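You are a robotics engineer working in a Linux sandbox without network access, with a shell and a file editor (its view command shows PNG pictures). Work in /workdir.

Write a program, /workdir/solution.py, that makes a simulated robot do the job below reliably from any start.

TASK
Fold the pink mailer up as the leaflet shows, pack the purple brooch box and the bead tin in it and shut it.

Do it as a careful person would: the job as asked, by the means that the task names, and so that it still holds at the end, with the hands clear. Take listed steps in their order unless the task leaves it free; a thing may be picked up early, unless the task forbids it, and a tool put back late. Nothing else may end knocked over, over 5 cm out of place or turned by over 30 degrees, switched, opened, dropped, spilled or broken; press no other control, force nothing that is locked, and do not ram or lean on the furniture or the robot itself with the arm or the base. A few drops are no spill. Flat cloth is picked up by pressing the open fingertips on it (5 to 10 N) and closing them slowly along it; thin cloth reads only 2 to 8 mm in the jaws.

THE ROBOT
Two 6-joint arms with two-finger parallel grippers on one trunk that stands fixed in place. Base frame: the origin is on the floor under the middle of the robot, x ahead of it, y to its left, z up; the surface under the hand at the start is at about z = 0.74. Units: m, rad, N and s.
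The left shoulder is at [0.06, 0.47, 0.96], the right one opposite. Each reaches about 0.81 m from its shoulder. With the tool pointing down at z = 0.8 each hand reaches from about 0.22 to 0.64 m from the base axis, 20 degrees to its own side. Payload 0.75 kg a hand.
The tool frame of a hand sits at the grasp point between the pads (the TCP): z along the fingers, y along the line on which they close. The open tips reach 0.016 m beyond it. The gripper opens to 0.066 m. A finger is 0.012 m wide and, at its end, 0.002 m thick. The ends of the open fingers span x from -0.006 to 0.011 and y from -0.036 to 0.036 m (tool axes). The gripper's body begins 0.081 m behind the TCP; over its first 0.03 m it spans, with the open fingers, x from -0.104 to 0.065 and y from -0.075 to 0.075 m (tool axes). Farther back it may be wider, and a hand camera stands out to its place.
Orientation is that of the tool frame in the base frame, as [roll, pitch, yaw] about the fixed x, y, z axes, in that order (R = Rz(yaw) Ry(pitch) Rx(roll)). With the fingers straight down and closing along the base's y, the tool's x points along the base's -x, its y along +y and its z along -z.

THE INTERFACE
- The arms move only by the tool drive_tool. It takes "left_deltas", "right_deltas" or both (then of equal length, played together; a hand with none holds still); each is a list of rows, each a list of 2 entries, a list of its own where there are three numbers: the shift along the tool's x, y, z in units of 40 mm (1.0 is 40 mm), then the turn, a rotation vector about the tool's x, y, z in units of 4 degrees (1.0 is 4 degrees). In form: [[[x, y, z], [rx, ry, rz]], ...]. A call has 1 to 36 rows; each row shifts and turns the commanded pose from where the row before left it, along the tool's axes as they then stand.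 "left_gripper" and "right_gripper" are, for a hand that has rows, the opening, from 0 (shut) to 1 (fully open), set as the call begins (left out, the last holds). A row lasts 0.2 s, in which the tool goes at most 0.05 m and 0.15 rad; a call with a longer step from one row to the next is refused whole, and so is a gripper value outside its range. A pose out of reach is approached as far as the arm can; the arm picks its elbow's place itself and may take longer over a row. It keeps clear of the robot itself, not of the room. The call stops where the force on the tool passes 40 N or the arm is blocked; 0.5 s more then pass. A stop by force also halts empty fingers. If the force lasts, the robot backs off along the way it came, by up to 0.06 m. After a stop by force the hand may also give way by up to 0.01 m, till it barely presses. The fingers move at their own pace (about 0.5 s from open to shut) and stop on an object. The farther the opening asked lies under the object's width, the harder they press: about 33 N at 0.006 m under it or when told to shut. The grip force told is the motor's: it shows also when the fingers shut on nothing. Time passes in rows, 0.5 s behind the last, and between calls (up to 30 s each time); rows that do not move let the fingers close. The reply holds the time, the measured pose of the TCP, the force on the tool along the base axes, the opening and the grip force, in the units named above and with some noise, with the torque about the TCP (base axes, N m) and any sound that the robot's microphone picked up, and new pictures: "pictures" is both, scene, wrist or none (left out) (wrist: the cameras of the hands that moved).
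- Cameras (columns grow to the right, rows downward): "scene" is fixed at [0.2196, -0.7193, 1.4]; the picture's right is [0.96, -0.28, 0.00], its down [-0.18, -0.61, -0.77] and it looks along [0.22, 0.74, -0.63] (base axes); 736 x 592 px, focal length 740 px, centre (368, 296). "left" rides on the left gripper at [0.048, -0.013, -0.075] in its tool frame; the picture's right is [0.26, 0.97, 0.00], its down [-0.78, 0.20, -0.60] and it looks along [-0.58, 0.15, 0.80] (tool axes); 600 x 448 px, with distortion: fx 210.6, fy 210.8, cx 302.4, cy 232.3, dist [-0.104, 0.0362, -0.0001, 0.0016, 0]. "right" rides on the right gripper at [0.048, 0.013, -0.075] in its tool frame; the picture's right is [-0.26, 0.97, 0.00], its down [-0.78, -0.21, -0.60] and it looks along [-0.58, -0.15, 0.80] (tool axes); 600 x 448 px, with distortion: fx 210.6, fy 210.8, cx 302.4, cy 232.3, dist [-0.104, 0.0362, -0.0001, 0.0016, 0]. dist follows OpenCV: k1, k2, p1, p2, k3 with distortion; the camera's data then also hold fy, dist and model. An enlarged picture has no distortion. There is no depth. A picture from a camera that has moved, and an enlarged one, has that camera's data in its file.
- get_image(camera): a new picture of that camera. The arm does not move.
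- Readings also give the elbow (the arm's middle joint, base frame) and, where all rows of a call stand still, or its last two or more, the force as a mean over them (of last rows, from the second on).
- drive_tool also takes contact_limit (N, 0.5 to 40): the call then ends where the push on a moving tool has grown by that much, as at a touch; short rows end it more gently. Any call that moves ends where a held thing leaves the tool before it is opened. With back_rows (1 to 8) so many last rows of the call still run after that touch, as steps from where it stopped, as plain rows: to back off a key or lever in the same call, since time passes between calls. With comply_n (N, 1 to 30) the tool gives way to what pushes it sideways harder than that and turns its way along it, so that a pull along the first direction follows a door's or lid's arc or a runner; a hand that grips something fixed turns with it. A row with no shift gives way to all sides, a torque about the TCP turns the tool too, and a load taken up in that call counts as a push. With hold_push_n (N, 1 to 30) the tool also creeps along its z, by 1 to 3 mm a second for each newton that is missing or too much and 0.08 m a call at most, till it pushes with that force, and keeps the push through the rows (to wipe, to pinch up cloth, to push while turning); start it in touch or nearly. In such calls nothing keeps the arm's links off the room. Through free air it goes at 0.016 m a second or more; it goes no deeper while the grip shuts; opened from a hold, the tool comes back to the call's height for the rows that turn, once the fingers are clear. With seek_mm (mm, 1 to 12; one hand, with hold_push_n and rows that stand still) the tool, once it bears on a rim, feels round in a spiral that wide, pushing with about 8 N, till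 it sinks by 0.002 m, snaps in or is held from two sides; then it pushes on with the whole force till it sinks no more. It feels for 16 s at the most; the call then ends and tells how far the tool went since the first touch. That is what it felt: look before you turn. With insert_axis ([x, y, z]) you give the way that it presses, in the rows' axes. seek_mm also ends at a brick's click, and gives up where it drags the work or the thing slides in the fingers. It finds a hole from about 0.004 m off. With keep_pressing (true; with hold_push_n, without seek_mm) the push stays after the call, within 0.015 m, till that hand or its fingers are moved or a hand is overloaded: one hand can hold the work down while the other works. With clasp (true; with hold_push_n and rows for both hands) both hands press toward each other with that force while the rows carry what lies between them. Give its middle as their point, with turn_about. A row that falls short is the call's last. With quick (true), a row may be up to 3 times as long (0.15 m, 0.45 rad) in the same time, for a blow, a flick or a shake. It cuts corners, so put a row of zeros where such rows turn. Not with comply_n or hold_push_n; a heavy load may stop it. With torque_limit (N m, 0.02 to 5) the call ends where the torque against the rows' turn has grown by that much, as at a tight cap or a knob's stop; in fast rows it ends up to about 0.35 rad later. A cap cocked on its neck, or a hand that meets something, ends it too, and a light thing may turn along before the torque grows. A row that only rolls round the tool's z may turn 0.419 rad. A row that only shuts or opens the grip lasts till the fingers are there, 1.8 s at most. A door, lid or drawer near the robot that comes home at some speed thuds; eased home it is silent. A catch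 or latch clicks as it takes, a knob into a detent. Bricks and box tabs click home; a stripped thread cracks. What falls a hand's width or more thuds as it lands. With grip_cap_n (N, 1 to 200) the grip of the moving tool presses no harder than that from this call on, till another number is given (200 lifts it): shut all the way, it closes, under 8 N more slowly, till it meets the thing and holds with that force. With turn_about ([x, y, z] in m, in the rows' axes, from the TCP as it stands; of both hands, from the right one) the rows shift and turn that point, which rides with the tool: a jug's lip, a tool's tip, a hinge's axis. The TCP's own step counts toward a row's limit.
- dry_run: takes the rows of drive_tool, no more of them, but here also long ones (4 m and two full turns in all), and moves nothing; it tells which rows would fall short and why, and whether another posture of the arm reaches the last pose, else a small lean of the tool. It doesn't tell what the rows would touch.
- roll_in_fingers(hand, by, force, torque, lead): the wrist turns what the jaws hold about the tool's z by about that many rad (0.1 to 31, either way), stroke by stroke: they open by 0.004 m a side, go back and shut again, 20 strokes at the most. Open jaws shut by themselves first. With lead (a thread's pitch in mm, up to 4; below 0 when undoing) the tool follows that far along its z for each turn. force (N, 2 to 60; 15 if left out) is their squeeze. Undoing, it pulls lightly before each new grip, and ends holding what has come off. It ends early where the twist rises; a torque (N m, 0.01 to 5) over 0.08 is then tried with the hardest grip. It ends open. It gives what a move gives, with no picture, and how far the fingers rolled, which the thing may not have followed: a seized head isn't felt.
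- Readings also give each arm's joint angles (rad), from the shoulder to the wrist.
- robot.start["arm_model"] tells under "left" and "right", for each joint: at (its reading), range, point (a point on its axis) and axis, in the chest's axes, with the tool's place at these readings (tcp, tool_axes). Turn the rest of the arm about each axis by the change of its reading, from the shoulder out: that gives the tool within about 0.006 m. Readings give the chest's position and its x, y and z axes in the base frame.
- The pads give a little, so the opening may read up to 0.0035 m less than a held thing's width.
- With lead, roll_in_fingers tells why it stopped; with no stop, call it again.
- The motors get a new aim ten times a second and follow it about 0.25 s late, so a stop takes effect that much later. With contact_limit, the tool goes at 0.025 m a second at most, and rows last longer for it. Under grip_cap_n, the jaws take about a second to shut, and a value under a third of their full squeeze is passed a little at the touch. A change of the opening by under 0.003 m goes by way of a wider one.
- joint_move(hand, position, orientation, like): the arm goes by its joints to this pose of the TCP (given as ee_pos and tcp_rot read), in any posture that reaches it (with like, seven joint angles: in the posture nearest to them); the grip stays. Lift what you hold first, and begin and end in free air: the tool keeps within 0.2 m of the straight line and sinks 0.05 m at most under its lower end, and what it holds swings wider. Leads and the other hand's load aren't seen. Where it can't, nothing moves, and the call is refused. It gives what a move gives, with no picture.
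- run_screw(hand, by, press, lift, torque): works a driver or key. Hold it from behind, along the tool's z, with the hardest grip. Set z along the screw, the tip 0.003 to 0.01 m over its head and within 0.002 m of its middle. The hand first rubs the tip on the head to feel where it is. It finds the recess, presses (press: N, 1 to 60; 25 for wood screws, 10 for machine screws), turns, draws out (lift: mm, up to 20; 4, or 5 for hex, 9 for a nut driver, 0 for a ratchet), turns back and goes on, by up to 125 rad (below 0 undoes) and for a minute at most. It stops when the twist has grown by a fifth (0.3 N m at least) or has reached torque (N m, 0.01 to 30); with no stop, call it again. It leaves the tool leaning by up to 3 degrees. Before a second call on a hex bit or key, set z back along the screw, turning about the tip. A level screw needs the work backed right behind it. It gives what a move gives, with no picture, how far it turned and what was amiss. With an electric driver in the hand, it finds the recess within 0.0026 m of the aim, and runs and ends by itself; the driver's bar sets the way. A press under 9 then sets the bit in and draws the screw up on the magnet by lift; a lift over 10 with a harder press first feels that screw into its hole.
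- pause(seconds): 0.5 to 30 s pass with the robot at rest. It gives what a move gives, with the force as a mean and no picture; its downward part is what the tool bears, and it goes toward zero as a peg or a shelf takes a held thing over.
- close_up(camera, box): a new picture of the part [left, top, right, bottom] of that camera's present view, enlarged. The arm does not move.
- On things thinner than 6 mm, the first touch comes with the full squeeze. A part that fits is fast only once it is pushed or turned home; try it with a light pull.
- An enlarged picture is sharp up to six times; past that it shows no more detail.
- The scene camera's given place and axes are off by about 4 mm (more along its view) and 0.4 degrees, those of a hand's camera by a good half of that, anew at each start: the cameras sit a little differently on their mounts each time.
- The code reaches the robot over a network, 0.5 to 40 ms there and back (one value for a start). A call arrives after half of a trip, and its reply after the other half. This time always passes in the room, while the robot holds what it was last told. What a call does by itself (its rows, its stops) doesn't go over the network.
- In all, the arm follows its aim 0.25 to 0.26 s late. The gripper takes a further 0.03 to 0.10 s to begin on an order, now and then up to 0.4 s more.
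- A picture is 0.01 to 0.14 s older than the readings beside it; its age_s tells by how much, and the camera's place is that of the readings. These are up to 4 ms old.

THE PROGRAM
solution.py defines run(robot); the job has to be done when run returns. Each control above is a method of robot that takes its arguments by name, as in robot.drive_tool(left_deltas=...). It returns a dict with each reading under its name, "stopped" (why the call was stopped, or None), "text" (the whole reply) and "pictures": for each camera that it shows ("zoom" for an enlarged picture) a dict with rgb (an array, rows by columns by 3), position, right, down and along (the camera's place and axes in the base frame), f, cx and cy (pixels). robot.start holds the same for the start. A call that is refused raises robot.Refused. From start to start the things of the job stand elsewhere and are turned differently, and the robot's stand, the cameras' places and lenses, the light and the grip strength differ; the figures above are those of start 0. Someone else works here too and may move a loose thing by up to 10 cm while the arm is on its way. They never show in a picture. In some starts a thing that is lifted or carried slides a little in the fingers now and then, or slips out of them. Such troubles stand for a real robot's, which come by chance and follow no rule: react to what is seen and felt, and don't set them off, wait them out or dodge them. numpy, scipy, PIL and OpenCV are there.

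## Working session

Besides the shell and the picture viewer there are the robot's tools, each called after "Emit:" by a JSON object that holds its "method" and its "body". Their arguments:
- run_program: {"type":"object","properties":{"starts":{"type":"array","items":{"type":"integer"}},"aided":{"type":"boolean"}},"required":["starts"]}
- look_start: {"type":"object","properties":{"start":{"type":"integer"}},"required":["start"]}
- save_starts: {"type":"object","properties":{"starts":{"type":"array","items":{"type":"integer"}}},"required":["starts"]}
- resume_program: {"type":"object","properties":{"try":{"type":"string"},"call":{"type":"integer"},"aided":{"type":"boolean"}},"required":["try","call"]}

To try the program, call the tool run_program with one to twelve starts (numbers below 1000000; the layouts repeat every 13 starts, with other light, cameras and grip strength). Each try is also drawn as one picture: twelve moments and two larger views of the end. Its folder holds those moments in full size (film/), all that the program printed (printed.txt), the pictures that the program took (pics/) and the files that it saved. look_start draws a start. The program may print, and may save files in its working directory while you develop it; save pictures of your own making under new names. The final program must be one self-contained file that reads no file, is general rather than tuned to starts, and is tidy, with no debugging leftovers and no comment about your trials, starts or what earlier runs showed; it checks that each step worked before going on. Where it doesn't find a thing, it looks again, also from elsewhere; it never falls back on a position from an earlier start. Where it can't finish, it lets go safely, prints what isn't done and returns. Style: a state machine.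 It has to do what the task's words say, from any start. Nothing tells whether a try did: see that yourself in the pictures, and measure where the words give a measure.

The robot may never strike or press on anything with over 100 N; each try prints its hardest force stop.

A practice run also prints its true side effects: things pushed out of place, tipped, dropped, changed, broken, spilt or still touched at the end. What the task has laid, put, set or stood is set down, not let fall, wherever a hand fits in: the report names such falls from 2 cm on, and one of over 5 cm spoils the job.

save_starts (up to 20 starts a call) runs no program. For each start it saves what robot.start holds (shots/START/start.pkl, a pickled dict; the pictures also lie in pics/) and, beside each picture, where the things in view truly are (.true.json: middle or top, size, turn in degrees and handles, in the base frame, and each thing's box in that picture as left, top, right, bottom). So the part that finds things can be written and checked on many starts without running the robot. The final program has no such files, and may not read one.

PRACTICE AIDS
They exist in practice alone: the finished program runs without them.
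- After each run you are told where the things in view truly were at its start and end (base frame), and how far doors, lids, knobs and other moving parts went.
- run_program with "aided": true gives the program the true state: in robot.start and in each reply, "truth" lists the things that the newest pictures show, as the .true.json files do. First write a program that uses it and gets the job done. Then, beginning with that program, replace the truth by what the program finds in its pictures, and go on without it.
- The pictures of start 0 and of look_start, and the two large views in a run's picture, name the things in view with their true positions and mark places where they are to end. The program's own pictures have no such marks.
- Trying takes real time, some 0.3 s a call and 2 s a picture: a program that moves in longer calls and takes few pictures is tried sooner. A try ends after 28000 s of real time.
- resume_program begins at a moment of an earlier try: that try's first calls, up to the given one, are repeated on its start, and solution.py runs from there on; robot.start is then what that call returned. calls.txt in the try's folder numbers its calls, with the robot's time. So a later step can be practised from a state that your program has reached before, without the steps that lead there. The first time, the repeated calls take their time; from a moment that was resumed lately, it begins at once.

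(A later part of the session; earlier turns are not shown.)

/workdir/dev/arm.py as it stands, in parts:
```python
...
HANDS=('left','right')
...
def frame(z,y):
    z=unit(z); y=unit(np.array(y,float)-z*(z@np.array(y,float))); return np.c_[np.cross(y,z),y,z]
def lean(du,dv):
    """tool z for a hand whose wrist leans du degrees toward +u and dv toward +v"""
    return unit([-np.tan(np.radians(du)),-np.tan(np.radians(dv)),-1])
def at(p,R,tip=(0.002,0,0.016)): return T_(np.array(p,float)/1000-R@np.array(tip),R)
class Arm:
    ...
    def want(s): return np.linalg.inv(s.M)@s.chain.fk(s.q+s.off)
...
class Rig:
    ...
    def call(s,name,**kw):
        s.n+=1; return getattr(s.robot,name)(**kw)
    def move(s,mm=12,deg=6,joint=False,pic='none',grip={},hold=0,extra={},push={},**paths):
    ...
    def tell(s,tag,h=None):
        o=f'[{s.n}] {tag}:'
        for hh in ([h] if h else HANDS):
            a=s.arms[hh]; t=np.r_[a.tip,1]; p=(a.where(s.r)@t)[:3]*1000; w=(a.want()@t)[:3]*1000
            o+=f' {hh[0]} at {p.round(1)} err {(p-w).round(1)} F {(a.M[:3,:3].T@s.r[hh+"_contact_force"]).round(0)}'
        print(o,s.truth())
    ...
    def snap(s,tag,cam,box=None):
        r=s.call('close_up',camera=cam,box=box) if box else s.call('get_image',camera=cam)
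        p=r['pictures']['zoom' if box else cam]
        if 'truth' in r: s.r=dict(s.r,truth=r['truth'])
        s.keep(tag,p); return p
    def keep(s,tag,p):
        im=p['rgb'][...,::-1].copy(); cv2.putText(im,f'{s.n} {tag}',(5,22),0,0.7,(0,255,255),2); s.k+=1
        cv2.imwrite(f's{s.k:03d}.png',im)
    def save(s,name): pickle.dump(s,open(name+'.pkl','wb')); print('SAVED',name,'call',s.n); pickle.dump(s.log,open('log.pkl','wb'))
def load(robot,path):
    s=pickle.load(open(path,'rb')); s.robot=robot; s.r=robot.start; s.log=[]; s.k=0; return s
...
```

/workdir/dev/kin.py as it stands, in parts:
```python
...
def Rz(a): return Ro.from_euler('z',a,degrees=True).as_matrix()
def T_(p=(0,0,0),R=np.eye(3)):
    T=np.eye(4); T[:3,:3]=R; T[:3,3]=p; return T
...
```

View /workdir/v/m11.png

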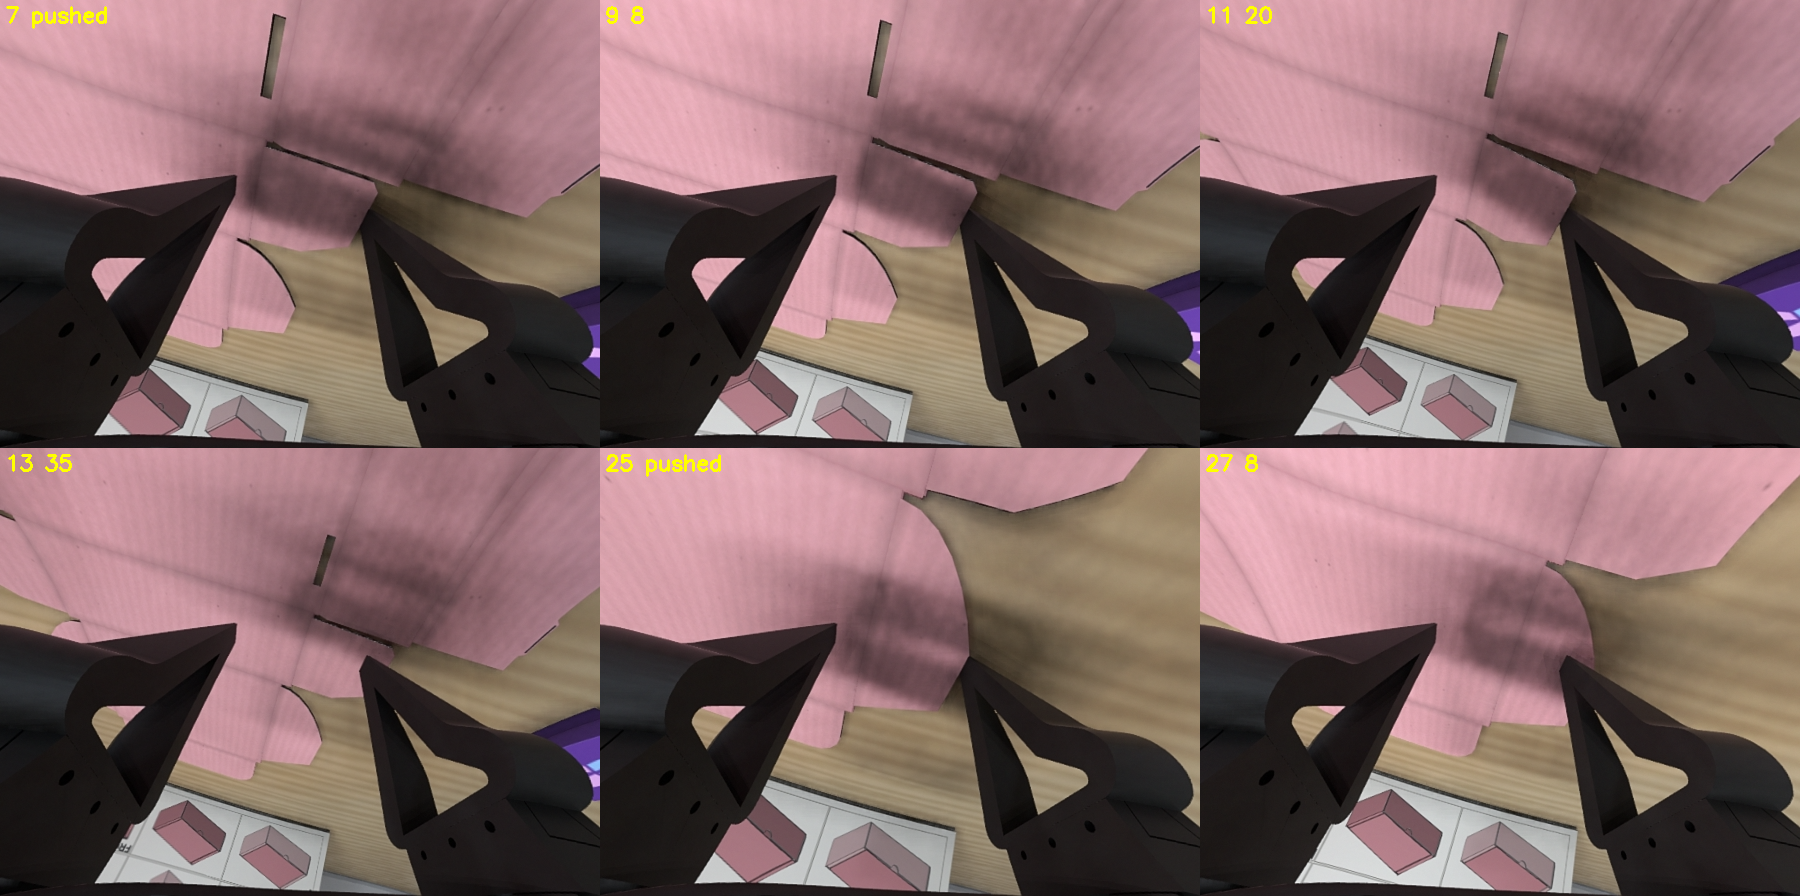

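```bash
cd /workdir; cat >> dev/arm.py <<'EOF'
def reframe(g,c,yaw,hands=HANDS):
    for h,xy in(('left',[-3.4,1.0]),('right',[-1.7,-0.9])):
        if h in hands: g.arms[h].M=T_([c[0]-xy[0]/1000,c[1]-xy[1]/1000,0.74],Rz(yaw))
def fine(g,names):
    o=''
    for t in g.r.get('truth',[]):
        k=''.join(w[0] for w in t['name'].split()[2:])
        if 'now' in t and k in names: o+=f" {k}={t['now']:.1f}"
    return o
EOF
cat > solution.py <<'EOF'
import sys
sys.path.insert(0,'/workdir/dev')
from arm import *
def run(robot):
    g=load(robot,'/workdir/runs/011_start11/ear.pkl'); h='left'
    reframe(g,(0.309,0.001),-90,['left'])
    a=g.arms[h]; n=np.array([-1,0,0.]); up=np.array([0,0,1.])
    hinge,L,v=95,57.6,88
    R=frame(lean(-45,0),n); a.tip=(0.002,0.033,0.016)
    P=lambda r,th,dz=0: at([-(hinge+r*np.cos(np.radians(th))),v,r*np.sin(np.radians(th))+dz],R,a.tip)
    g.move(left=[P(L+8,0,60),P(L+8,0,10)],grip={h:1}); g.move(mm=3,left=P(L+6,0,2.5)); g.tell(' down',h)
    g.move(mm=3,left=P(L-12,0,2.5)); g.snap('in',h); g.tell('in',h)
    g.move(mm=4,left=[P(L-12,t,2.5) for t in (10,20,30,40)]); g.snap('40',h); g.tell('40',h)
    g.move(mm=6,left=[P(L-12,t,2.5) for t in (20,5)]+[P(L+10,5)]); g.snap('off',h); g.tell('off',h)
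    R=frame(lean(-25,0),n); a.tip=(0.002,0,0.016)
    Q=lambda u,z: at([-u,v,z],R,a.tip)
    g.move(left=[Q(175,40)],grip={h:0.02},hold=3); g.move(left=[Q(165,6)])
    g.move(mm=5,left=[Q(140,6),Q(130,15),Q(115,30)]); g.snap('push',h); g.tell('push',h)
    g.move(mm=8,left=[Q(150,10)]); g.snap('off',h); g.tell('off',h)
    g.move(mm=5,left=[Q(130,15),Q(115,30),Q(98,35)]); g.snap('push',h); g.tell('push',h)
    g.move(mm=8,left=[Q(140,25)]); g.snap('off',h); g.tell('off',h)
    g.call('pause',seconds=10); g.snap('later',h); g.tell('later',h)
    g.move(mm=5,left=[Q(115,30),Q(98,35),Q(80,35)]); g.snap('push',h); g.tell('push',h)
    g.move(mm=8,left=[Q(130,35)]); g.snap('off',h); g.tell('off',h)
    g.move(mm=5,left=[Q(98,35),Q(80,35)]); g.call('pause',seconds=10); g.snap('push10',h); g.tell('push10',h)
    g.move(mm=8,left=[Q(130,35)]); g.snap('off',h); g.tell('off',h)
    g.move(mm=5,left=[Q(98,35),Q(80,35),Q(62,28)]); g.snap('push',h); g.tell('push',h)
    g.move(mm=8,left=[Q(80,40),Q(120,40)]); g.snap('off',h); g.tell('off',h)
    g.move(mm=5,left=[Q(80,35),Q(62,28),Q(52,10)]); g.snap('push',h); g.tell('push',h)
    g.move(mm=8,left=[Q(62,30),Q(80,45),Q(120,45)]); g.snap('off',h); g.tell('off',h)
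    g.call('pause',seconds=20); g.snap('later',h); g.tell('later',h)
    g.save('a')
EOF
```

```text
(no output)
```

Emit:
{"method": "resume_program", "body": {"try": "011_start11", "call": 21, "aided": true}}

```text
start 11: the program ran to its end; ended at 113 s after 39 calls; force stops 0; side effects: order box is still touched; picture: runs/012_start11/film.png
truly, at the start (base frame, m): pink mailer middle [0.304, 0.0, 0.741], turned -88.0 degrees; purple brooch box middle [0.402, 0.331, 0.749], turned -103.0 degrees; pink mailer inside top [0.308, 0.001, 0.743], turned -88.0 degrees; bead tin middle [0.474, -0.226, 0.748], turned 56.0 degrees; pink mailer right outer wall middle [0.31, -0.128, 0.741], turned to 0.0 degrees (shut 90.0, open 0.0); pink mailer right wall top middle [0.311, -0.162, 0.741], turned to 0.0 degrees (shut 90.0, open 0.0); pink mailer right back ear middle [0.4, -0.118, 0.741], turned to 0.0 degrees (shut 90.0, open 0.0); pink mailer right inner wall middle [0.313, -0.196, 0.741], turned to 0.0 degrees (shut 90.0, open 0.0); pink mailer right front ear middle [0.219, -0.126, 0.741], turned to -0.0 degrees (shut 90.0, open 0.0); pink mailer left back ear middle [0.39, 0.126, 0.741], turned to 0.0 degrees (shut 90.0, open 0.0); pink mailer left inner wall middle [0.296, 0.196, 0.741], turned to 0.0 degrees (shut 90.0, open 0.0); pink mailer left wall top middle [0.297, 0.163, 0.741], turned to 0.0 degrees (shut 90.0, open 0.0); pink mailer back wall middle [0.397, 0.004, 0.741], turned to -0.0 degrees (shut 90.0, open 0.0); pink mailer left outer wall middle [0.299, 0.129, 0.741], turned to 0.0 degrees (shut 90.0, open 0.0); pink mailer right lid wing middle [0.493, -0.101, 0.741], turned to 0.0 degrees (shut 90.0, open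 0.0); pink mailer front wall middle [0.213, -0.004, 0.741], turned to 0.0 degrees (shut 90.0, open 0.0)
truly, at the end (base frame, m): pink mailer middle [0.3, -0.029, 0.741], turned -91.0 degrees; purple brooch box middle [0.402, 0.331, 0.749], turned -103.0 degrees; pink mailer inside top [0.304, -0.029, 0.743], turned -91.0 degrees; bead tin middle [0.474, -0.226, 0.748], turned 56.0 degrees; pink mailer left back ear middle [0.393, 0.09, 0.752], turned to 23.5 degrees (shut 90.0, open 0.0); pink mailer back wall middle [0.392, -0.03, 0.741], turned to -0.0 degrees (shut 90.0, open 0.0); pink mailer right outer wall middle [0.298, -0.158, 0.741], turned to 0.0 degrees (shut 90.0, open 0.0); pink mailer front wall middle [0.208, -0.027, 0.742], turned to 0.1 degrees (shut 90.0, open 0.0); pink mailer left wall top middle [0.303, 0.134, 0.742], turned to -0.1 degrees (shut 90.0, open 0.0); pink mailer left outer wall middle [0.303, 0.1, 0.742], turned to 0.1 degrees (shut 90.0, open 0.0); pink mailer left inner wall middle [0.304, 0.167, 0.742], turned to -0.1 degrees (shut 90.0, open 0.0); pink mailer left lid wing middle [0.486, 0.077, 0.742], turned to 0.0 degrees (shut 90.0, open 0.0); pink mailer right back ear middle [0.388, -0.153, 0.742], turned to 1.0 degrees (shut 90.0, open 0.0); pink mailer right wall top middle [0.297, -0.192, 0.741], turned to 0.0 degrees (shut 90.0, open 0.0); pink mailer right front ear middle [0.207, -0.149, 0.742], turned to 1.0 degrees (shut 90.0, open 0.0); pink mailer right inner wall middle [0.296, -0.225, 0.741], turned to -0.0 degrees (shut 90.0, open 0.0)
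truly, parts that move: pink mailer right outer wall turns from 90 (shut) to 0 (open) degrees: 0 at the start, 0 to 0.7 on the way, 0 at the end; pink mailer right wall top turns from 90 (shut) to 0 (open) degrees: 0 at the start, 0 to 0 on the way, 0 at the end; pink mailer right back ear turns from 90 (shut) to 0 (open) degrees: 0 at the start, 0 to 1.3 on the way, 1 at the end; pink mailer right inner wall turns from 90 (shut) to 0 (open) degrees: 0 at the start, 0 to 0 on the way, -0 at the end; pink mailer right front ear turns from 90 (shut) to 0 (open) degrees: -0 at the start, -0 to 1.3 on the way, 1 at the end; pink mailer left back ear turns from 90 (shut) to 0 (open) degrees: 0 at the start, 0 to 54.1 on the way, 23.5 at the end; pink mailer left inner wall turns from 90 (shut) to 0 (open) degrees: 0 at the start, -0.2 to 0 on the way, -0.1 at the end; pink mailer left wall top turns from 90 (shut) to 0 (open) degrees: 0 at the start, -0.2 to 0 on the way, -0.1 at the end
[23]  down: l at [-157.4   87.8    2.8] err [ 1.2 -0.2  0.3] F [-4. -6.  5.]  M=[0.309, 0.001, 0.741],-90.0,0 lbe=6
[25] in: l at [-143.    90.4    2.7] err [-2.4  2.4  0.2] F [-6. -7.  5.]  M=[0.309, 0.001, 0.741],-90.0,0 lbe=10
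[27] 40: l at [-130.2   88.3   32.5] err [-0.3  0.3  0.7] F [-0.  0. -9.]  M=[0.309, 0.001, 0.741],-90.0,0 lbe=43
[29] off: l at [-159.5   86.7    9.4] err [ 2.9 -1.3  3.5] F [ 5.  8. -9.]  M=[0.309, 0.001, 0.741],-90.0,0 lbe=19
STOPPED stopped in row 6 (left hand): the held thing left the tool; the commanded pose is now the measured one
   >> stopped in row 6 (left hand): the held thing left the tool; the commanded pose is now the measured one
[33] push: l at [-120.4   93.2   32.5] err [-5.4  5.2  2.5] F [-2.  0. -6.]  M=[0.303, -0.01, 0.742],-89.0,0 lbe=54 rbe=1 rfe=1
[35] off: l at [-148.8   88.1   14.3] err [1.2 0.1 4.3] F [1. 1. 2.]  M=[0.302, -0.014, 0.741],-89.0,0 lbe=24 rbe=1 rfe=1
[37] push: l at [-105.7   92.2   31.7] err [-7.7  4.2 -3.3] F [-9. -8.  4.]  M=[0.3, -0.028, 0.741],-91.0,0 lbe=45 rbe=1 rfe=1
[39] off: l at [-139.4   88.2   26. ] err [0.6 0.2 1. ] F [ 6.  9. -6.]  M=[0.3, -0.029, 0.741],-91.0,0 lbe=24 rbe=1 rfe=1
[41] later: l at [-139.4   88.2   26. ] err [0.6 0.2 1. ] F [ 6.  9. -6.]  M=[0.3, -0.029, 0.741],-91.0,0 lbe=24 rbe=1 rfe=1
[43] push: l at [-82.6  86.4  31.9] err [-2.6 -1.6 -3.1] F [-6. -9.  2.]  M=[0.3, -0.029, 0.741],-91.0,0 lbe=24 rbe=1 rfe=1
[45] off: l at [-130.    85.2   36. ] err [ 0.  -2.8  1. ] F [ 8. 10. -6.]  M=[0.3, -0.029, 0.741],-91.0,0 lbe=24 rbe=1 rfe=1
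[48] push10: l at [-81.9  86.1  31.6] err [-1.9 -1.9 -3.4] F [-7. -8.  2.]  M=[0.3, -0.029, 0.741],-91.0,0 lbe=24 rbe=1 rfe=1
[50] off: l at [-129.8   86.6   35. ] err [ 0.2 -1.4 -0. ] F [ 7.  8. -6.]  M=[0.3, -0.029, 0.741],-91.0,0 lbe=24 rbe=1 rfe=1
[52] push: l at [-64.   85.5  24.1] err [-2.  -2.5 -3.9] F [-7. -8.  3.]  M=[0.3, -0.029, 0.741],-91.0,0 lbe=24 rbe=1 rfe=1
[54] off: l at [-122.3   87.    40.2] err [-2.3 -1.   0.2] F [ 7. 10. -6.]  M=[0.3, -0.029, 0.741],-91.0,0 lbe=24 rbe=1 rfe=1
[56] push: l at [-55.   85.5   6.1] err [-3.  -2.5 -3.9] F [-7. -7.  6.]  M=[0.3, -0.029, 0.741],-91.0,0 lbe=24 rbe=1 rfe=1
[58] off: l at [-120.1   85.9   46.1] err [-0.1 -2.1  1.1] F [ 7. 10. -6.]  M=[0.3, -0.029, 0.741],-91.0,0 lbe=24 rbe=1 rfe=1
[60] later: l at [-120.1   85.9   46.1] err [-0.1 -2.1  1.1] F [ 7. 10. -6.]  M=[0.3, -0.029, 0.741],-91.0,0 lbe=24 rbe=1 rfe=1
SAVED a call 60
```

```bash
cd /workdir; cat > solution.py <<'EOF'
import sys
sys.path.insert(0,'/workdir/dev')
from arm import *
def run(robot):
    g=load(robot,'/workdir/runs/011_start11/ear.pkl'); h='left'
    reframe(g,(0.309,0.001),-90,['left'])
    a=g.arms[h]; n=np.array([-1,0,0.]); up=np.array([0,0,1.])
    hinge,L,v=95,57.6,88
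    R=frame(lean(-45,0),n); a.tip=(0.002,0.033,0.016)
    P=lambda r,th,dz=2.5: at([-(hinge+r*np.cos(np.radians(th))),v,r*np.sin(np.radians(th))+dz],R,a.tip)
    def T(tag): g.snap(tag,h); print(tag,g.r['clock'],fine(g,['lbe','bw']),end=' '); g.tell('',h)
    g.move(left=[P(L+8,0,60),P(L+8,0,10)],grip={h:1}); g.move(mm=3,left=P(L+6,0)); g.tell(' down',h)
    g.move(mm=3,left=P(L-12,0)); T('in')
    t0=0
    for th,wait in ((30,0),(30,10),(60,0),(90,0),(90,0),(90,10),(110,0),(130,0),(150,0),(170,0)):
        g.move(mm=6,left=[P(L-12,t) for t in np.linspace(t0,th,int((th-t0)/10)+1)[1:]])
        if wait: g.call('pause',seconds=wait)
        T(f'to {th}')
        t0=max(0,th-70)
        g.move(mm=6,left=[P(L-12,t) for t in np.linspace(th,t0,int((th-t0)/10)+1)[1:]]); T('  back')
    g.call('pause',seconds=20); T('later')
    g.save('a')
EOF
```

```text
(no output)
```

Emit:
{"method": "resume_program", "body": {"try": "011_start11", "call": 21, "aided": true}}

```text
start 11: the program ran to its end; ended at 137 s after 48 calls; force stops 0; side effects: order box is still touched; order box left back ear is still touched; picture: runs/013_start11/film.png
truly, at the start (base frame, m): pink mailer middle [0.304, 0.0, 0.741], turned -88.0 degrees; purple brooch box middle [0.402, 0.331, 0.749], turned -103.0 degrees; pink mailer inside top [0.308, 0.001, 0.743], turned -88.0 degrees; bead tin middle [0.474, -0.226, 0.748], turned 56.0 degrees; pink mailer right outer wall middle [0.31, -0.128, 0.741], turned to 0.0 degrees (shut 90.0, open 0.0); pink mailer right wall top middle [0.311, -0.162, 0.741], turned to 0.0 degrees (shut 90.0, open 0.0); pink mailer right back ear middle [0.4, -0.118, 0.741], turned to 0.0 degrees (shut 90.0, open 0.0); pink mailer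 right inner wall middle [0.313, -0.196, 0.741], turned to 0.0 degrees (shut 90.0, open 0.0); pink mailer right front ear middle [0.219, -0.126, 0.741], turned to -0.0 degrees (shut 90.0, open 0.0); pink mailer left back ear middle [0.39, 0.126, 0.741], turned to 0.0 degrees (shut 90.0, open 0.0); pink mailer left inner wall middle [0.296, 0.196, 0.741], turned to 0.0 degrees (shut 90.0, open 0.0); pink mailer left wall top middle [0.297, 0.163, 0.741], turned to 0.0 degrees (shut 90.0, open 0.0); pink mailer back wall middle [0.397, 0.004, 0.741], turned to -0.0 degrees (shut 90.0, open 0.0); pink mailer left outer wall middle [0.299, 0.129, 0.741], turned to 0.0 degrees (shut 90.0, open 0.0); pink mailer right lid wing middle [0.493, -0.101, 0.741], turned to 0.0 degrees (shut 90.0, open 0.0); pink mailer front wall middle [0.213, -0.004, 0.741], turned to 0.0 degrees (shut 90.0, open 0.0)
truly, at the end (base frame, m): pink mailer middle [0.31, 0.002, 0.741], turned -90.0 degrees; purple brooch box middle [0.402, 0.331, 0.749], turned -103.0 degrees; pink mailer inside top [0.314, 0.002, 0.743], turned -90.0 degrees; bead tin middle [0.474, -0.226, 0.748], turned 56.0 degrees; pink mailer right outer wall middle [0.311, -0.127, 0.742], turned to 0.1 degrees (shut 90.0, open 0.0); pink mailer left back ear middle [0.4, 0.092, 0.768], turned to 102.3 degrees (shut 90.0, open 0.0); pink mailer right wall top middle [0.311, -0.161, 0.742], turned to -0.0 degrees (shut 90.0, open 0.0); pink mailer right back ear middle [0.402, -0.12, 0.742], turned to 0.0 degrees (shut 90.0, open 0.0); pink mailer right front ear middle [0.22, -0.121, 0.742], turned to 0.0 degrees (shut 90.0, open 0.0); pink mailer back wall middle [0.402, 0.003, 0.741], turned to 0.0 degrees (shut 90.0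, open 0.0); pink mailer front wall middle [0.218, 0.001, 0.742], turned to 0.0 degrees (shut 90.0, open 0.0); pink mailer right inner wall middle [0.312, -0.194, 0.742], turned to -0.0 degrees (shut 90.0, open 0.0); pink mailer left lid wing middle [0.493, 0.113, 0.742], turned to -0.0 degrees (shut 90.0, open 0.0); pink mailer left outer wall middle [0.309, 0.131, 0.742], turned to 0.1 degrees (shut 90.0, open 0.0); pink mailer lid middle [0.493, 0.003, 0.742], turned to -0.0 degrees (shut 90.0, open 0.0); pink mailer left wall top middle [0.309, 0.165, 0.742], turned to -0.0 degrees (shut 90.0, open 0.0)
truly, parts that move: pink mailer right outer wall turns from 90 (shut) to 0 (open) degrees: 0 at the start, 0 to 0.1 on the way, 0.1 at the end; pink mailer right wall top turns from 90 (shut) to 0 (open) degrees: 0 at the start, 0 to 0 on the way, -0 at the end; pink mailer right back ear turns from 90 (shut) to 0 (open) degrees: 0 at the start, 0 to 0 on the way, 0 at the end; pink mailer right inner wall turns from 90 (shut) to 0 (open) degrees: 0 at the start, 0 to 0 on the way, -0 at the end; pink mailer right front ear turns from 90 (shut) to 0 (open) degrees: -0 at the start, -0 to -0 on the way, 0 at the end; pink mailer left back ear turns from 90 (shut) to 0 (open) degrees: 0 at the start, 0 to 172 on the way, 102.3 at the end; pink mailer left inner wall turns from 90 (shut) to 0 (open) degrees: 0 at the start, 0 to 0 on the way, -0 at the end; pink mailer left wall top turns from 90 (shut) to 0 (open) degrees: 0 at the start, 0 to 0 on the way, -0 at the end
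7  lbe=20.7 bw=0.0 [34] : l at [-141.6   83.8    2.5] err [-1.  -4.2  0. ] F [-7. -8. 11.]  M=[0.31, 0.002, 0.741],-90.0,0 lbe=21
to 60 51.7  lbe=62.4 bw=0.0 [36] : l at [-118.5   88.8   43.2] err [-0.7  0.8  1.3] F [-0. -0. -9.]  M=[0.31, 0.002, 0.741],-90.0,0 lbe=62
  back 54.6  lbe=28.8 bw=0.0 [38] : l at [-140.2   86.6    2.7] err [ 0.4 -1.4  0.2] F [-1. -2.  5.]  M=[0.31, 0.002, 0.741],-90.0,0 lbe=29
to 90 58.8  lbe=89.3 bw=0.0 [40] : l at [-97.6  87.8  47.9] err [-2.6 -0.2 -0.2] F [-7. -7.  4.]  M=[0.31, 0.002, 0.741],-90.0,0 lbe=89
  back 62.1  lbe=43.4 bw=0.0 [42] : l at [-136.    87.1   18. ] err [ 1.9 -0.9 -0.1] F [1. 2. 3.]  M=[0.31, 0.002, 0.741],-90.0,0 lbe=43
to 90 65.5  lbe=89.7 bw=0.0 [44] : l at [-97.5  89.2  47.2] err [-2.5  1.2 -0.9] F [-6. -7.  4.]  M=[0.31, 0.002, 0.741],-90.0,0 lbe=90
  back 68.8  lbe=45.8 bw=0.0 [46] : l at [-136.9   86.9   18.7] err [ 0.9 -1.1  0.6] F [2. 1. 3.]  M=[0.31, 0.002, 0.741],-90.0,0 lbe=46
to 90 72.2  lbe=92.3 bw=0.0 [49] : l at [-97.4  89.1  47.1] err [-2.4  1.1 -1. ] F [-6. -7.  4.]  M=[0.31, 0.002, 0.741],-90.0,0 lbe=92
  back 86.0  lbe=53.2 bw=0.0 [51] : l at [-135.9   86.1   17.8] err [ 1.9 -1.9 -0.3] F [1. 1. 3.]  M=[0.31, 0.002, 0.741],-90.0,0 lbe=53
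to 110 90.2  lbe=111.7 bw=0.0 [53] : l at [-80.6  88.7  44.6] err [-1.2  0.7 -0.8] F [-6. -7.  3.]  M=[0.31, 0.002, 0.741],-90.0,0 lbe=112
  back 93.5  lbe=57.8 bw=0.0 [55] : l at [-129.1   84.8   31.2] err [ 0.8 -3.2 -0.6] F [-1. -2.  4.]  M=[0.31, 0.002, 0.741],-90.0,0 lbe=58
to 130 97.7  lbe=130.0 bw=0.0 [57] : l at [-67.7  88.1  37.7] err [-2.   0.1  0.3] F [-6. -7.  5.]  M=[0.31, 0.002, 0.741],-90.0,0 lbe=130
  back 101.0  lbe=66.2 bw=0.0 [59] : l at [-116.3   86.8   45.3] err [ 1.5 -1.2  3.3] F [ 7.  8. -7.]  M=[0.31, 0.002, 0.741],-90.0,0 lbe=66
to 150 105.2  lbe=152.1 bw=0.0 [61] : l at [-57.   87.6  25. ] err [-1.5 -0.4 -0.3] F [-6. -6.  6.]  M=[0.31, 0.002, 0.741],-90.0,0 lbe=152
  back 108.5  lbe=84.0 bw=0.0 [63] : l at [-102.3   88.6   50.9] err [0.6 0.6 3.5] F [ 7.  9. -7.]  M=[0.31, 0.002, 0.741],-90.0,0 lbe=84
to 170 112.7  lbe=172.0 bw=0.0 [65] : l at [-51.   88.6  11.2] err [-0.9  0.6  0.8] F [-8. -7.  5.]  M=[0.31, 0.002, 0.741],-90.0,0 lbe=172
  back 116.0  lbe=103.6 bw=0.0 [67] : l at [-85.1  87.4  51.6] err [ 1.9 -0.6  4.2] F [ 7.  9. -8.]  M=[0.31, 0.002, 0.741],-90.0,0 lbe=104
later 116.0  lbe=102.3 bw=0.0 [69] : l at [-85.1  87.4  51.6] err [ 1.9 -0.6  4.2] F [ 7.  9. -8.]  M=[0.31, 0.002, 0.741],-90.0,0 lbe=102
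SAVED a call 69
```

```bash
cd /workdir; cut -c1-60 runs/013_start11/printed.txt | head -12
```

```text
[23]  down: l at [-158.1   87.9    2.7] err [ 0.5 -0.1  0.2]
in 31.3  lbe=10.4 bw=0.0 [25] : l at [-142.2   89.3    2.9] 
to 30 33.0  lbe=35.3 bw=0.0 [27] : l at [-135.2   88.7   26.
  back 34.8  lbe=14.3 bw=0.0 [29] : l at [-139.8   86.2    2
to 30 36.5  lbe=40.3 bw=0.0 [32] : l at [-135.5   87.9   28.
  back 48.7  lbe=20.7 bw=0.0 [34] : l at [-141.6   83.8    2
to 60 51.7  lbe=62.4 bw=0.0 [36] : l at [-118.5   88.8   43.
  back 54.6  lbe=28.8 bw=0.0 [38] : l at [-140.2   86.6    2
to 90 58.8  lbe=89.3 bw=0.0 [40] : l at [-97.6  87.8  47.9] 
  back 62.1  lbe=43.4 bw=0.0 [42] : l at [-136.    87.1   18
to 90 65.5  lbe=89.7 bw=0.0 [44] : l at [-97.5  89.2  47.2] 
  back 68.8  lbe=45.8 bw=0.0 [46] : l at [-136.9   86.9   18
```

```bash
cd /workdir; cat > solution.py <<'EOF'
import sys
sys.path.insert(0,'/workdir/dev')
from arm import *
def run(robot):
    g=load(robot,'/workdir/runs/013_start11/a.pkl'); h='left'
    a=g.arms[h]; n=np.array([-1,0,0.]); up=np.array([0,0,1.])
    hinge,L,v=95,57.6,88
    R=frame(lean(-45,0),n); a.tip=(0.002,0.033,0.016)
    P=lambda r,th,dz=2.5: at([-(hinge+r*np.cos(np.radians(th))),v,r*np.sin(np.radians(th))+dz],R,a.tip)
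    def T(tag): g.snap(tag,h); print(tag,g.r['clock'],fine(g,['lbe']))
    def arc(t0,t1): g.move(mm=8,left=[P(L-12,t) for t in np.linspace(t0,t1,int(abs(t1-t0)/10)+1)[1:]])
    arc(100,50); T('rest')
    g.call('pause',seconds=30); T('rest 30')
    for w in (5,30,60):
        arc(50,170)
        for k in range(max(1,w//30)): g.call('pause',seconds=min(w,30))
        T(f'held {w}'); arc(170,50); T('rest')
    for k in range(3): g.call('pause',seconds=30); T('rest later')
    g.save('a')
EOF
```

```text
(no output)
```

Emit:
{"method": "resume_program", "body": {"try": "013_start11", "call": 69, "aided": true}}

```text
start 11: the program ran to its end; ended at 375 s after 26 calls; force stops 0; side effects: order box is still touched; picture: runs/014_start11/film.png
truly, at the start (base frame, m): pink mailer middle [0.304, 0.0, 0.741], turned -88.0 degrees; purple brooch box middle [0.402, 0.331, 0.749], turned -103.0 degrees; pink mailer inside top [0.308, 0.001, 0.743], turned -88.0 degrees; bead tin middle [0.474, -0.226, 0.748], turned 56.0 degrees; pink mailer right outer wall middle [0.31, -0.128, 0.741], turned to 0.0 degrees (shut 90.0, open 0.0); pink mailer right wall top middle [0.311, -0.162, 0.741], turned to 0.0 degrees (shut 90.0, open 0.0); pink mailer right back ear middle [0.4, -0.118, 0.741], turned to 0.0 degrees (shut 90.0, open 0.0); pink mailer right inner wall middle [0.313, -0.196, 0.741], turned to 0.0 degrees (shut 90.0, open 0.0); pink mailer right front ear middle [0.219, -0.126, 0.741], turned to -0.0 degrees (shut 90.0, open 0.0); pink mailer left back ear middle [0.39, 0.126, 0.741], turned to 0.0 degrees (shut 90.0, open 0.0); pink mailer left inner wall middle [0.296, 0.196, 0.741], turned to 0.0 degrees (shut 90.0, open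 0.0); pink mailer left wall top middle [0.297, 0.163, 0.741], turned to 0.0 degrees (shut 90.0, open 0.0); pink mailer back wall middle [0.397, 0.004, 0.741], turned to -0.0 degrees (shut 90.0, open 0.0); pink mailer left outer wall middle [0.299, 0.129, 0.741], turned to 0.0 degrees (shut 90.0, open 0.0); pink mailer right lid wing middle [0.493, -0.101, 0.741], turned to 0.0 degrees (shut 90.0, open 0.0); pink mailer front wall middle [0.213, -0.004, 0.741], turned to 0.0 degrees (shut 90.0, open 0.0)
truly, at the end (base frame, m): pink mailer middle [0.311, 0.002, 0.741], turned -90.0 degrees; purple brooch box middle [0.402, 0.331, 0.749], turned -103.0 degrees; pink mailer inside top [0.315, 0.002, 0.743], turned -90.0 degrees; bead tin middle [0.474, -0.226, 0.748], turned 56.0 degrees; pink mailer left back ear middle [0.401, 0.091, 0.768], turned to 103.7 degrees (shut 90.0, open 0.0); pink mailer right outer wall middle [0.311, -0.127, 0.742], turned to 0.1 degrees (shut 90.0, open 0.0); pink mailer right wall top middle [0.312, -0.161, 0.742], turned to -0.1 degrees (shut 90.0, open 0.0); pink mailer right back ear middle [0.402, -0.12, 0.742], turned to 0.0 degrees (shut 90.0, open 0.0); pink mailer right front ear middle [0.221, -0.12, 0.742], turned to 0.0 degrees (shut 90.0, open 0.0); pink mailer left outer wall middle [0.311, 0.131, 0.742], turned to 0.0 degrees (shut 90.0, open 0.0); pink mailer back wall middle [0.403, 0.003, 0.741], turned to 0.0 degrees (shut 90.0, open 0.0); pink mailer front wall middle [0.219, 0.002, 0.742], turned to 0.0 degrees (shut 90.0, open 0.0); pink mailer left lid wing middle [0.494, 0.113, 0.742], turned to 0.0 degrees (shut 90.0, open 0.0); pink mailer left wall top middle [0.31, 0.165, 0.742], turned to -0.0 degrees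 (shut 90.0, open 0.0); pink mailer right inner wall middle [0.312, -0.194, 0.742], turned to -0.0 degrees (shut 90.0, open 0.0); pink mailer left inner wall middle [0.31, 0.198, 0.742], turned to -0.0 degrees (shut 90.0, open 0.0)
truly, parts that move: pink mailer right outer wall turns from 90 (shut) to 0 (open) degrees: 0 at the start, 0 to 0.1 on the way, 0.1 at the end; pink mailer right wall top turns from 90 (shut) to 0 (open) degrees: 0 at the start, -0.1 to 0 on the way, -0.1 at the end; pink mailer right back ear turns from 90 (shut) to 0 (open) degrees: 0 at the start, 0 to 0 on the way, 0 at the end; pink mailer right inner wall turns from 90 (shut) to 0 (open) degrees: 0 at the start, 0 to 0 on the way, -0 at the end; pink mailer right front ear turns from 90 (shut) to 0 (open) degrees: -0 at the start, -0 to -0 on the way, 0 at the end; pink mailer left back ear turns from 90 (shut) to 0 (open) degrees: 0 at the start, 0 to 172 on the way, 103.7 at the end; pink mailer left inner wall turns from 90 (shut) to 0 (open) degrees: 0 at the start, 0 to 0 on the way, -0 at the end; pink mailer left wall top turns from 90 (shut) to 0 (open) degrees: 0 at the start, 0 to 0 on the way, -0 at the end
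rest 138.1  lbe=88.6
rest 30 138.1  lbe=88.6
held 5 171.6  lbe=172.0
rest 180.0  lbe=101.9
held 30 183.0  lbe=172.0
rest 216.4  lbe=103.8
held 60 219.4  lbe=172.0
rest 283.3  lbe=103.8
rest later 283.3  lbe=103.8
rest later 283.3  lbe=103.8
rest later 283.3  lbe=103.7
SAVED a call 95
```

```bash
cd /workdir; cat > solution.py <<'EOF'
import sys
sys.path.insert(0,'/workdir/dev')
from arm import *
def run(robot):
    g=load(robot,'/workdir/runs/008_start11/a.pkl'); h='left'
    reframe(g,(0.306,0.002),-88)
    a=g.arms[h]; b=g.arms['right']; n=np.array([-1,0,0.]); up=np.array([0,0,1.])
    Rh=b.want()[:3,:3]; print(Rh,b.tip)
    def hold(u,v):
        p=(b.want()@np.r_[b.tip,1])[:3]*1000
        g.move(right=[at([p[0],p[1],25],Rh,b.tip),at([u,v,25],Rh,b.tip),at([u,v,9],Rh,b.tip)],push={'right':[0,0,0]})
        g.move(mm=3,right=at([u,v,5.5],Rh,b.tip)); g.move(right=at([u,v,5.5],Rh,b.tip),push={'right':[0,0,-18]},hold=3); g.tell('held','right')
    for tag,hinge,L,v,F in (('ear',95,57.6,88,7),('wing',86.5,52.8,198,7)):
        hold(60,v)
        R=frame(lean(-6,0),n); a.tip=(0.002,0.033,0.016)
        P=lambda r,th,dz=0: at([-(hinge+r*np.cos(np.radians(th))),v,r*np.sin(np.radians(th))+dz],R,a.tip)
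        d=lambda th: n*np.cos(np.radians(th))+up*np.sin(np.radians(th))
        g.move(left=[P(L+4,0,100),P(L+3,0,8)],grip={h:1}); g.move(mm=3,left=P(L+3,0,0.7)); g.tell(tag+' down',h)
        g.move(left=P(L,0,0.7),push={h:-F*n},hold=3); g.snap('pushed',h); g.tell('pushed')
        if tag=='ear':
            g.move(mm=14,left=[P(L,t,0.7) for t in (3,10,22,34,46,56)],push={h:-F*d(30)},pic='wrist'); g.keep('up',g.r['pictures'][h]); g.tell('up',h); th=56
        else:
            g.move(mm=14,left=[P(L,t,0.7) for t in (3,8,15)],push={h:-F*d(10)}); th=15
        for k in range(5):
            g.call('pause',seconds=1+k); g.snap('wait',h); print(fine(g,['lbe','llw']))
        g.move(left=P(L+12,th),push={h:0*n},hold=2); g.snap('off',h); g.tell('off',h)
        g.move(left=[P(L+14,th,50)])
        g.save(tag)
EOF
```

```text
(no output)
```

Emit:
{"method": "resume_program", "body": {"try": "008_start11", "call": 3, "aided": true}}

```text
start 11: the program ran to its end; ended at 76 s after 42 calls; force stops 0; side effects: order box lid is still touched; picture: runs/015_start11/film.png
truly, at the start (base frame, m): pink mailer middle [0.304, 0.0, 0.741], turned -88.0 degrees; purple brooch box middle [0.402, 0.331, 0.749], turned -103.0 degrees; pink mailer inside top [0.308, 0.001, 0.743], turned -88.0 degrees; bead tin middle [0.474, -0.226, 0.748], turned 56.0 degrees; pink mailer right outer wall middle [0.31, -0.128, 0.741], turned to 0.0 degrees (shut 90.0, open 0.0); pink mailer right wall top middle [0.311, -0.162, 0.741], turned to 0.0 degrees (shut 90.0, open 0.0); pink mailer right back ear middle [0.4, -0.118, 0.741], turned to 0.0 degrees (shut 90.0, open 0.0); pink mailer right inner wall middle [0.313, -0.196, 0.741], turned to 0.0 degrees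 (shut 90.0, open 0.0); pink mailer right front ear middle [0.219, -0.126, 0.741], turned to -0.0 degrees (shut 90.0, open 0.0); pink mailer left back ear middle [0.39, 0.126, 0.741], turned to 0.0 degrees (shut 90.0, open 0.0); pink mailer left inner wall middle [0.296, 0.196, 0.741], turned to 0.0 degrees (shut 90.0, open 0.0); pink mailer left wall top middle [0.297, 0.163, 0.741], turned to 0.0 degrees (shut 90.0, open 0.0); pink mailer back wall middle [0.397, 0.004, 0.741], turned to -0.0 degrees (shut 90.0, open 0.0); pink mailer left outer wall middle [0.299, 0.129, 0.741], turned to 0.0 degrees (shut 90.0, open 0.0); pink mailer right lid wing middle [0.493, -0.101, 0.741], turned to 0.0 degrees (shut 90.0, open 0.0); pink mailer front wall middle [0.213, -0.004, 0.741], turned to 0.0 degrees (shut 90.0, open 0.0)
truly, at the end (base frame, m): pink mailer middle [0.305, 0.0, 0.742], turned -88.0 degrees; purple brooch box middle [0.402, 0.331, 0.749], turned -103.0 degrees; pink mailer inside top [0.309, 0.001, 0.743], turned -88.0 degrees; bead tin middle [0.474, -0.226, 0.748], turned 56.0 degrees; pink mailer right lid wing middle [0.491, -0.104, 0.742], turned to 0.2 degrees (shut 90.0, open 0.0); pink mailer lid middle [0.487, 0.005, 0.741], turned to 0.0 degrees (shut 90.0, open 0.0); pink mailer left lid wing middle [0.485, 0.115, 0.744], turned to 7.6 degrees (shut 90.0, open 0.0); pink mailer tuck flap middle [0.574, 0.008, 0.742], turned to 0.2 degrees (shut 90.0, open 0.0); pink mailer right back ear middle [0.399, -0.119, 0.742], turned to 0.1 degrees (shut 90.0, open 0.0); pink mailer back wall middle [0.397, 0.003, 0.742], turned to -0.0 degrees (shut 90.0, open 0.0); pink mailer left back ear middle [0.392, 0.12, 0.757], turned to 35.5 degrees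 (shut 90.0, open 0.0); pink mailer right outer wall middle [0.308, -0.129, 0.742], turned to 0.0 degrees (shut 90.0, open 0.0); pink mailer left outer wall middle [0.301, 0.129, 0.742], turned to 0.0 degrees (shut 90.0, open 0.0); pink mailer left wall top middle [0.3, 0.163, 0.742], turned to -0.0 degrees (shut 90.0, open 0.0); pink mailer right wall top middle [0.309, -0.162, 0.742], turned to -0.0 degrees (shut 90.0, open 0.0); pink mailer left inner wall middle [0.299, 0.197, 0.742], turned to -0.0 degrees (shut 90.0, open 0.0)
truly, parts that move: pink mailer right outer wall turns from 90 (shut) to 0 (open) degrees: 0 at the start, 0 to 0 on the way, 0 at the end; pink mailer right wall top turns from 90 (shut) to 0 (open) degrees: 0 at the start, 0 to 0 on the way, -0 at the end; pink mailer right back ear turns from 90 (shut) to 0 (open) degrees: 0 at the start, 0 to 0.1 on the way, 0.1 at the end; pink mailer right inner wall turns from 90 (shut) to 0 (open) degrees: 0 at the start, 0 to 0 on the way, -0 at the end; pink mailer right front ear turns from 90 (shut) to 0 (open) degrees: -0 at the start, -0 to -0 on the way, 0 at the end; pink mailer left back ear turns from 90 (shut) to 0 (open) degrees: 0 at the start, 0 to 64.1 on the way, 35.5 at the end; pink mailer left inner wall turns from 90 (shut) to 0 (open) degrees: 0 at the start, 0 to 0 on the way, -0 at the end; pink mailer left wall top turns from 90 (shut) to 0 (open) degrees: 0 at the start, 0 to 0 on the way, -0 at the end
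[[-0.8191 -0.0052 -0.5736]
 [-0.0043  1.     -0.003 ]
 [ 0.5736  0.     -0.8192]] [0.002 0.    0.016]
[6] held: r at [60.4 90.1  5.8] err [0.4 2.1 0.3] F [ 5. -4. 23.]  M=[0.305, 0.0, 0.742],-88.0,0
[8] ear down: l at [-156.2   86.7    1.4] err [-0.6 -1.3  0.7] F [-0.  1.  7.]  M=[0.305, 0.0, 0.742],-88.0,0
[10] pushed: l at [-150.    87.     1.5] err [ 2.6 -1.   0.8] F [-14.  -8.   6.] r at [60.5 90.3  5.6] err [0.5 2.3 0.1] F [ 4. -3. 23.]  M=[0.305, 0.0, 0.742],-88.0,0
[11] up: l at [-121.6   86.9   51.5] err [ 5.6 -1.1  3.1] F [-16. -10.  12.]  M=[0.305, 0.001, 0.742],-88.0,0 lbe=61
 lbe=62.0 llw=0.2
 lbe=62.5 llw=0.2
 lbe=63.1 llw=0.2
 lbe=63.7 llw=0.2
 lbe=64.1 llw=0.2
[23] off: l at [-134.1   87.8   60.4] err [-0.2 -0.2  2.7] F [ 9.  9. -6.]  M=[0.305, 0.001, 0.742],-88.0,0 lbe=36
SAVED ear call 24
[27] held: r at [ 58.4 199.    5.5] err [-1.6  1.   0. ] F [-4.  7. 20.]  M=[0.304, -0.001, 0.742],-88.0,0 lbe=36
[29] wing down: l at [-142.3  197.7    1.7] err [-0.  -0.3  1. ] F [ 3.  4. 10.]  M=[0.304, -0.001, 0.742],-88.0,0 lbe=36
[31] pushed: l at [-133.8  195.5    1.5] err [ 5.5 -2.5  0.8] F [-17. -13.   6.] r at [ 58.4 199.1   5.4] err [-1.6  1.1 -0.1] F [-1.  3. 21.]  M=[0.304, -0.001, 0.742],-88.0,0 lbe=36
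 llw=15.2 lbe=35.5
 llw=16.6 lbe=35.5
 llw=18.3 lbe=35.5
 llw=20.3 lbe=35.5
 llw=22.3 lbe=35.5
[44] off: l at [-148.2  199.7   21.3] err [0.9 1.7 4.5] F [10. 12. -5.]  M=[0.305, 0.0, 0.742],-88.0,0 llw=8 lbe=36
SAVED wing call 45
```

```bash
cd /workdir; cat >> dev/arm.py <<'EOF'
def tipat(a): return (a.want()@np.r_[a.tip,1])[:3]*1000
def hold(g,h,u,v,R=None,F=18,z=25):
    b=g.arms[h]; R0=b.want()[:3,:3]; R=R0 if R is None else R; p=tipat(b)
    g.move(**{h:[at([p[0],p[1],max(z,p[2])],R0,b.tip),at([u,v,z],R,b.tip),at([u,v,9],R,b.tip)]},push={h:[0,0,0]})
    g.move(mm=3,**{h:at([u,v,5.5],R,b.tip)}); g.move(**{h:at([u,v,5.5],R,b.tip)},push={h:[0,0,-F]},hold=3); g.tell('held',h)
def allang(g,cams=('scene',)):
    o={}
    for c in cams:
        g.snap('view',c)
        for t in g.r.get('truth',[]):
            if 'now' in t: o[''.join(w[0] for w in t['name'].split()[2:])]=t['now']
            if t['name']=='pink mailer': o['M']=(t['centre'],t['yaw'],t.get('tilt'))
    return ' '.join(f'{k}={v}' for k,v in o.items() if k=='M' or abs(v)>0.7)
EOF
cat > solution.py <<'EOF'
import sys
sys.path.insert(0,'/workdir/dev')
from arm import *
def run(robot):
    g=load(robot,'/workdir/runs/015_start11/ear.pkl'); h='left'
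    reframe(g,(0.305,0.001),-88)
    a=g.arms[h]; n=np.array([-1,0,0.])
    hold(g,'right',60,10)
    R=frame(lean(-58,0),n); a.tip=(0.002,0.033,0.016)
    P=lambda u,th,r=40,dz=3: at([-u,61.5+r*np.cos(np.radians(th)),r*np.sin(np.radians(th))+dz],R,a.tip)
    def T(tag): print(tag,allang(g,('scene',h))); g.tell(tag,h)
    g.move(left=[P(180,0,dz=60),P(170,0,dz=10)]); g.move(mm=5,left=[P(140,0,dz=4),P(103,0)]); T('in')
    g.move(mm=3,left=[P(99,5),P(90,12),P(82,17)]); T('under')
    g.move(mm=5,left=[P(82,t) for t in (25,35)]); T('35')
    g.move(mm=5,left=[P(82,t) for t in (45,55)]); g.call('pause',seconds=6); T('55')
    g.move(mm=5,left=[P(82,t) for t in (45,30,15,3)]); T('down')
    g.move(left=[P(175,3)]); T('out')
    g.save('a')
EOF
```

```text
(no output)
```

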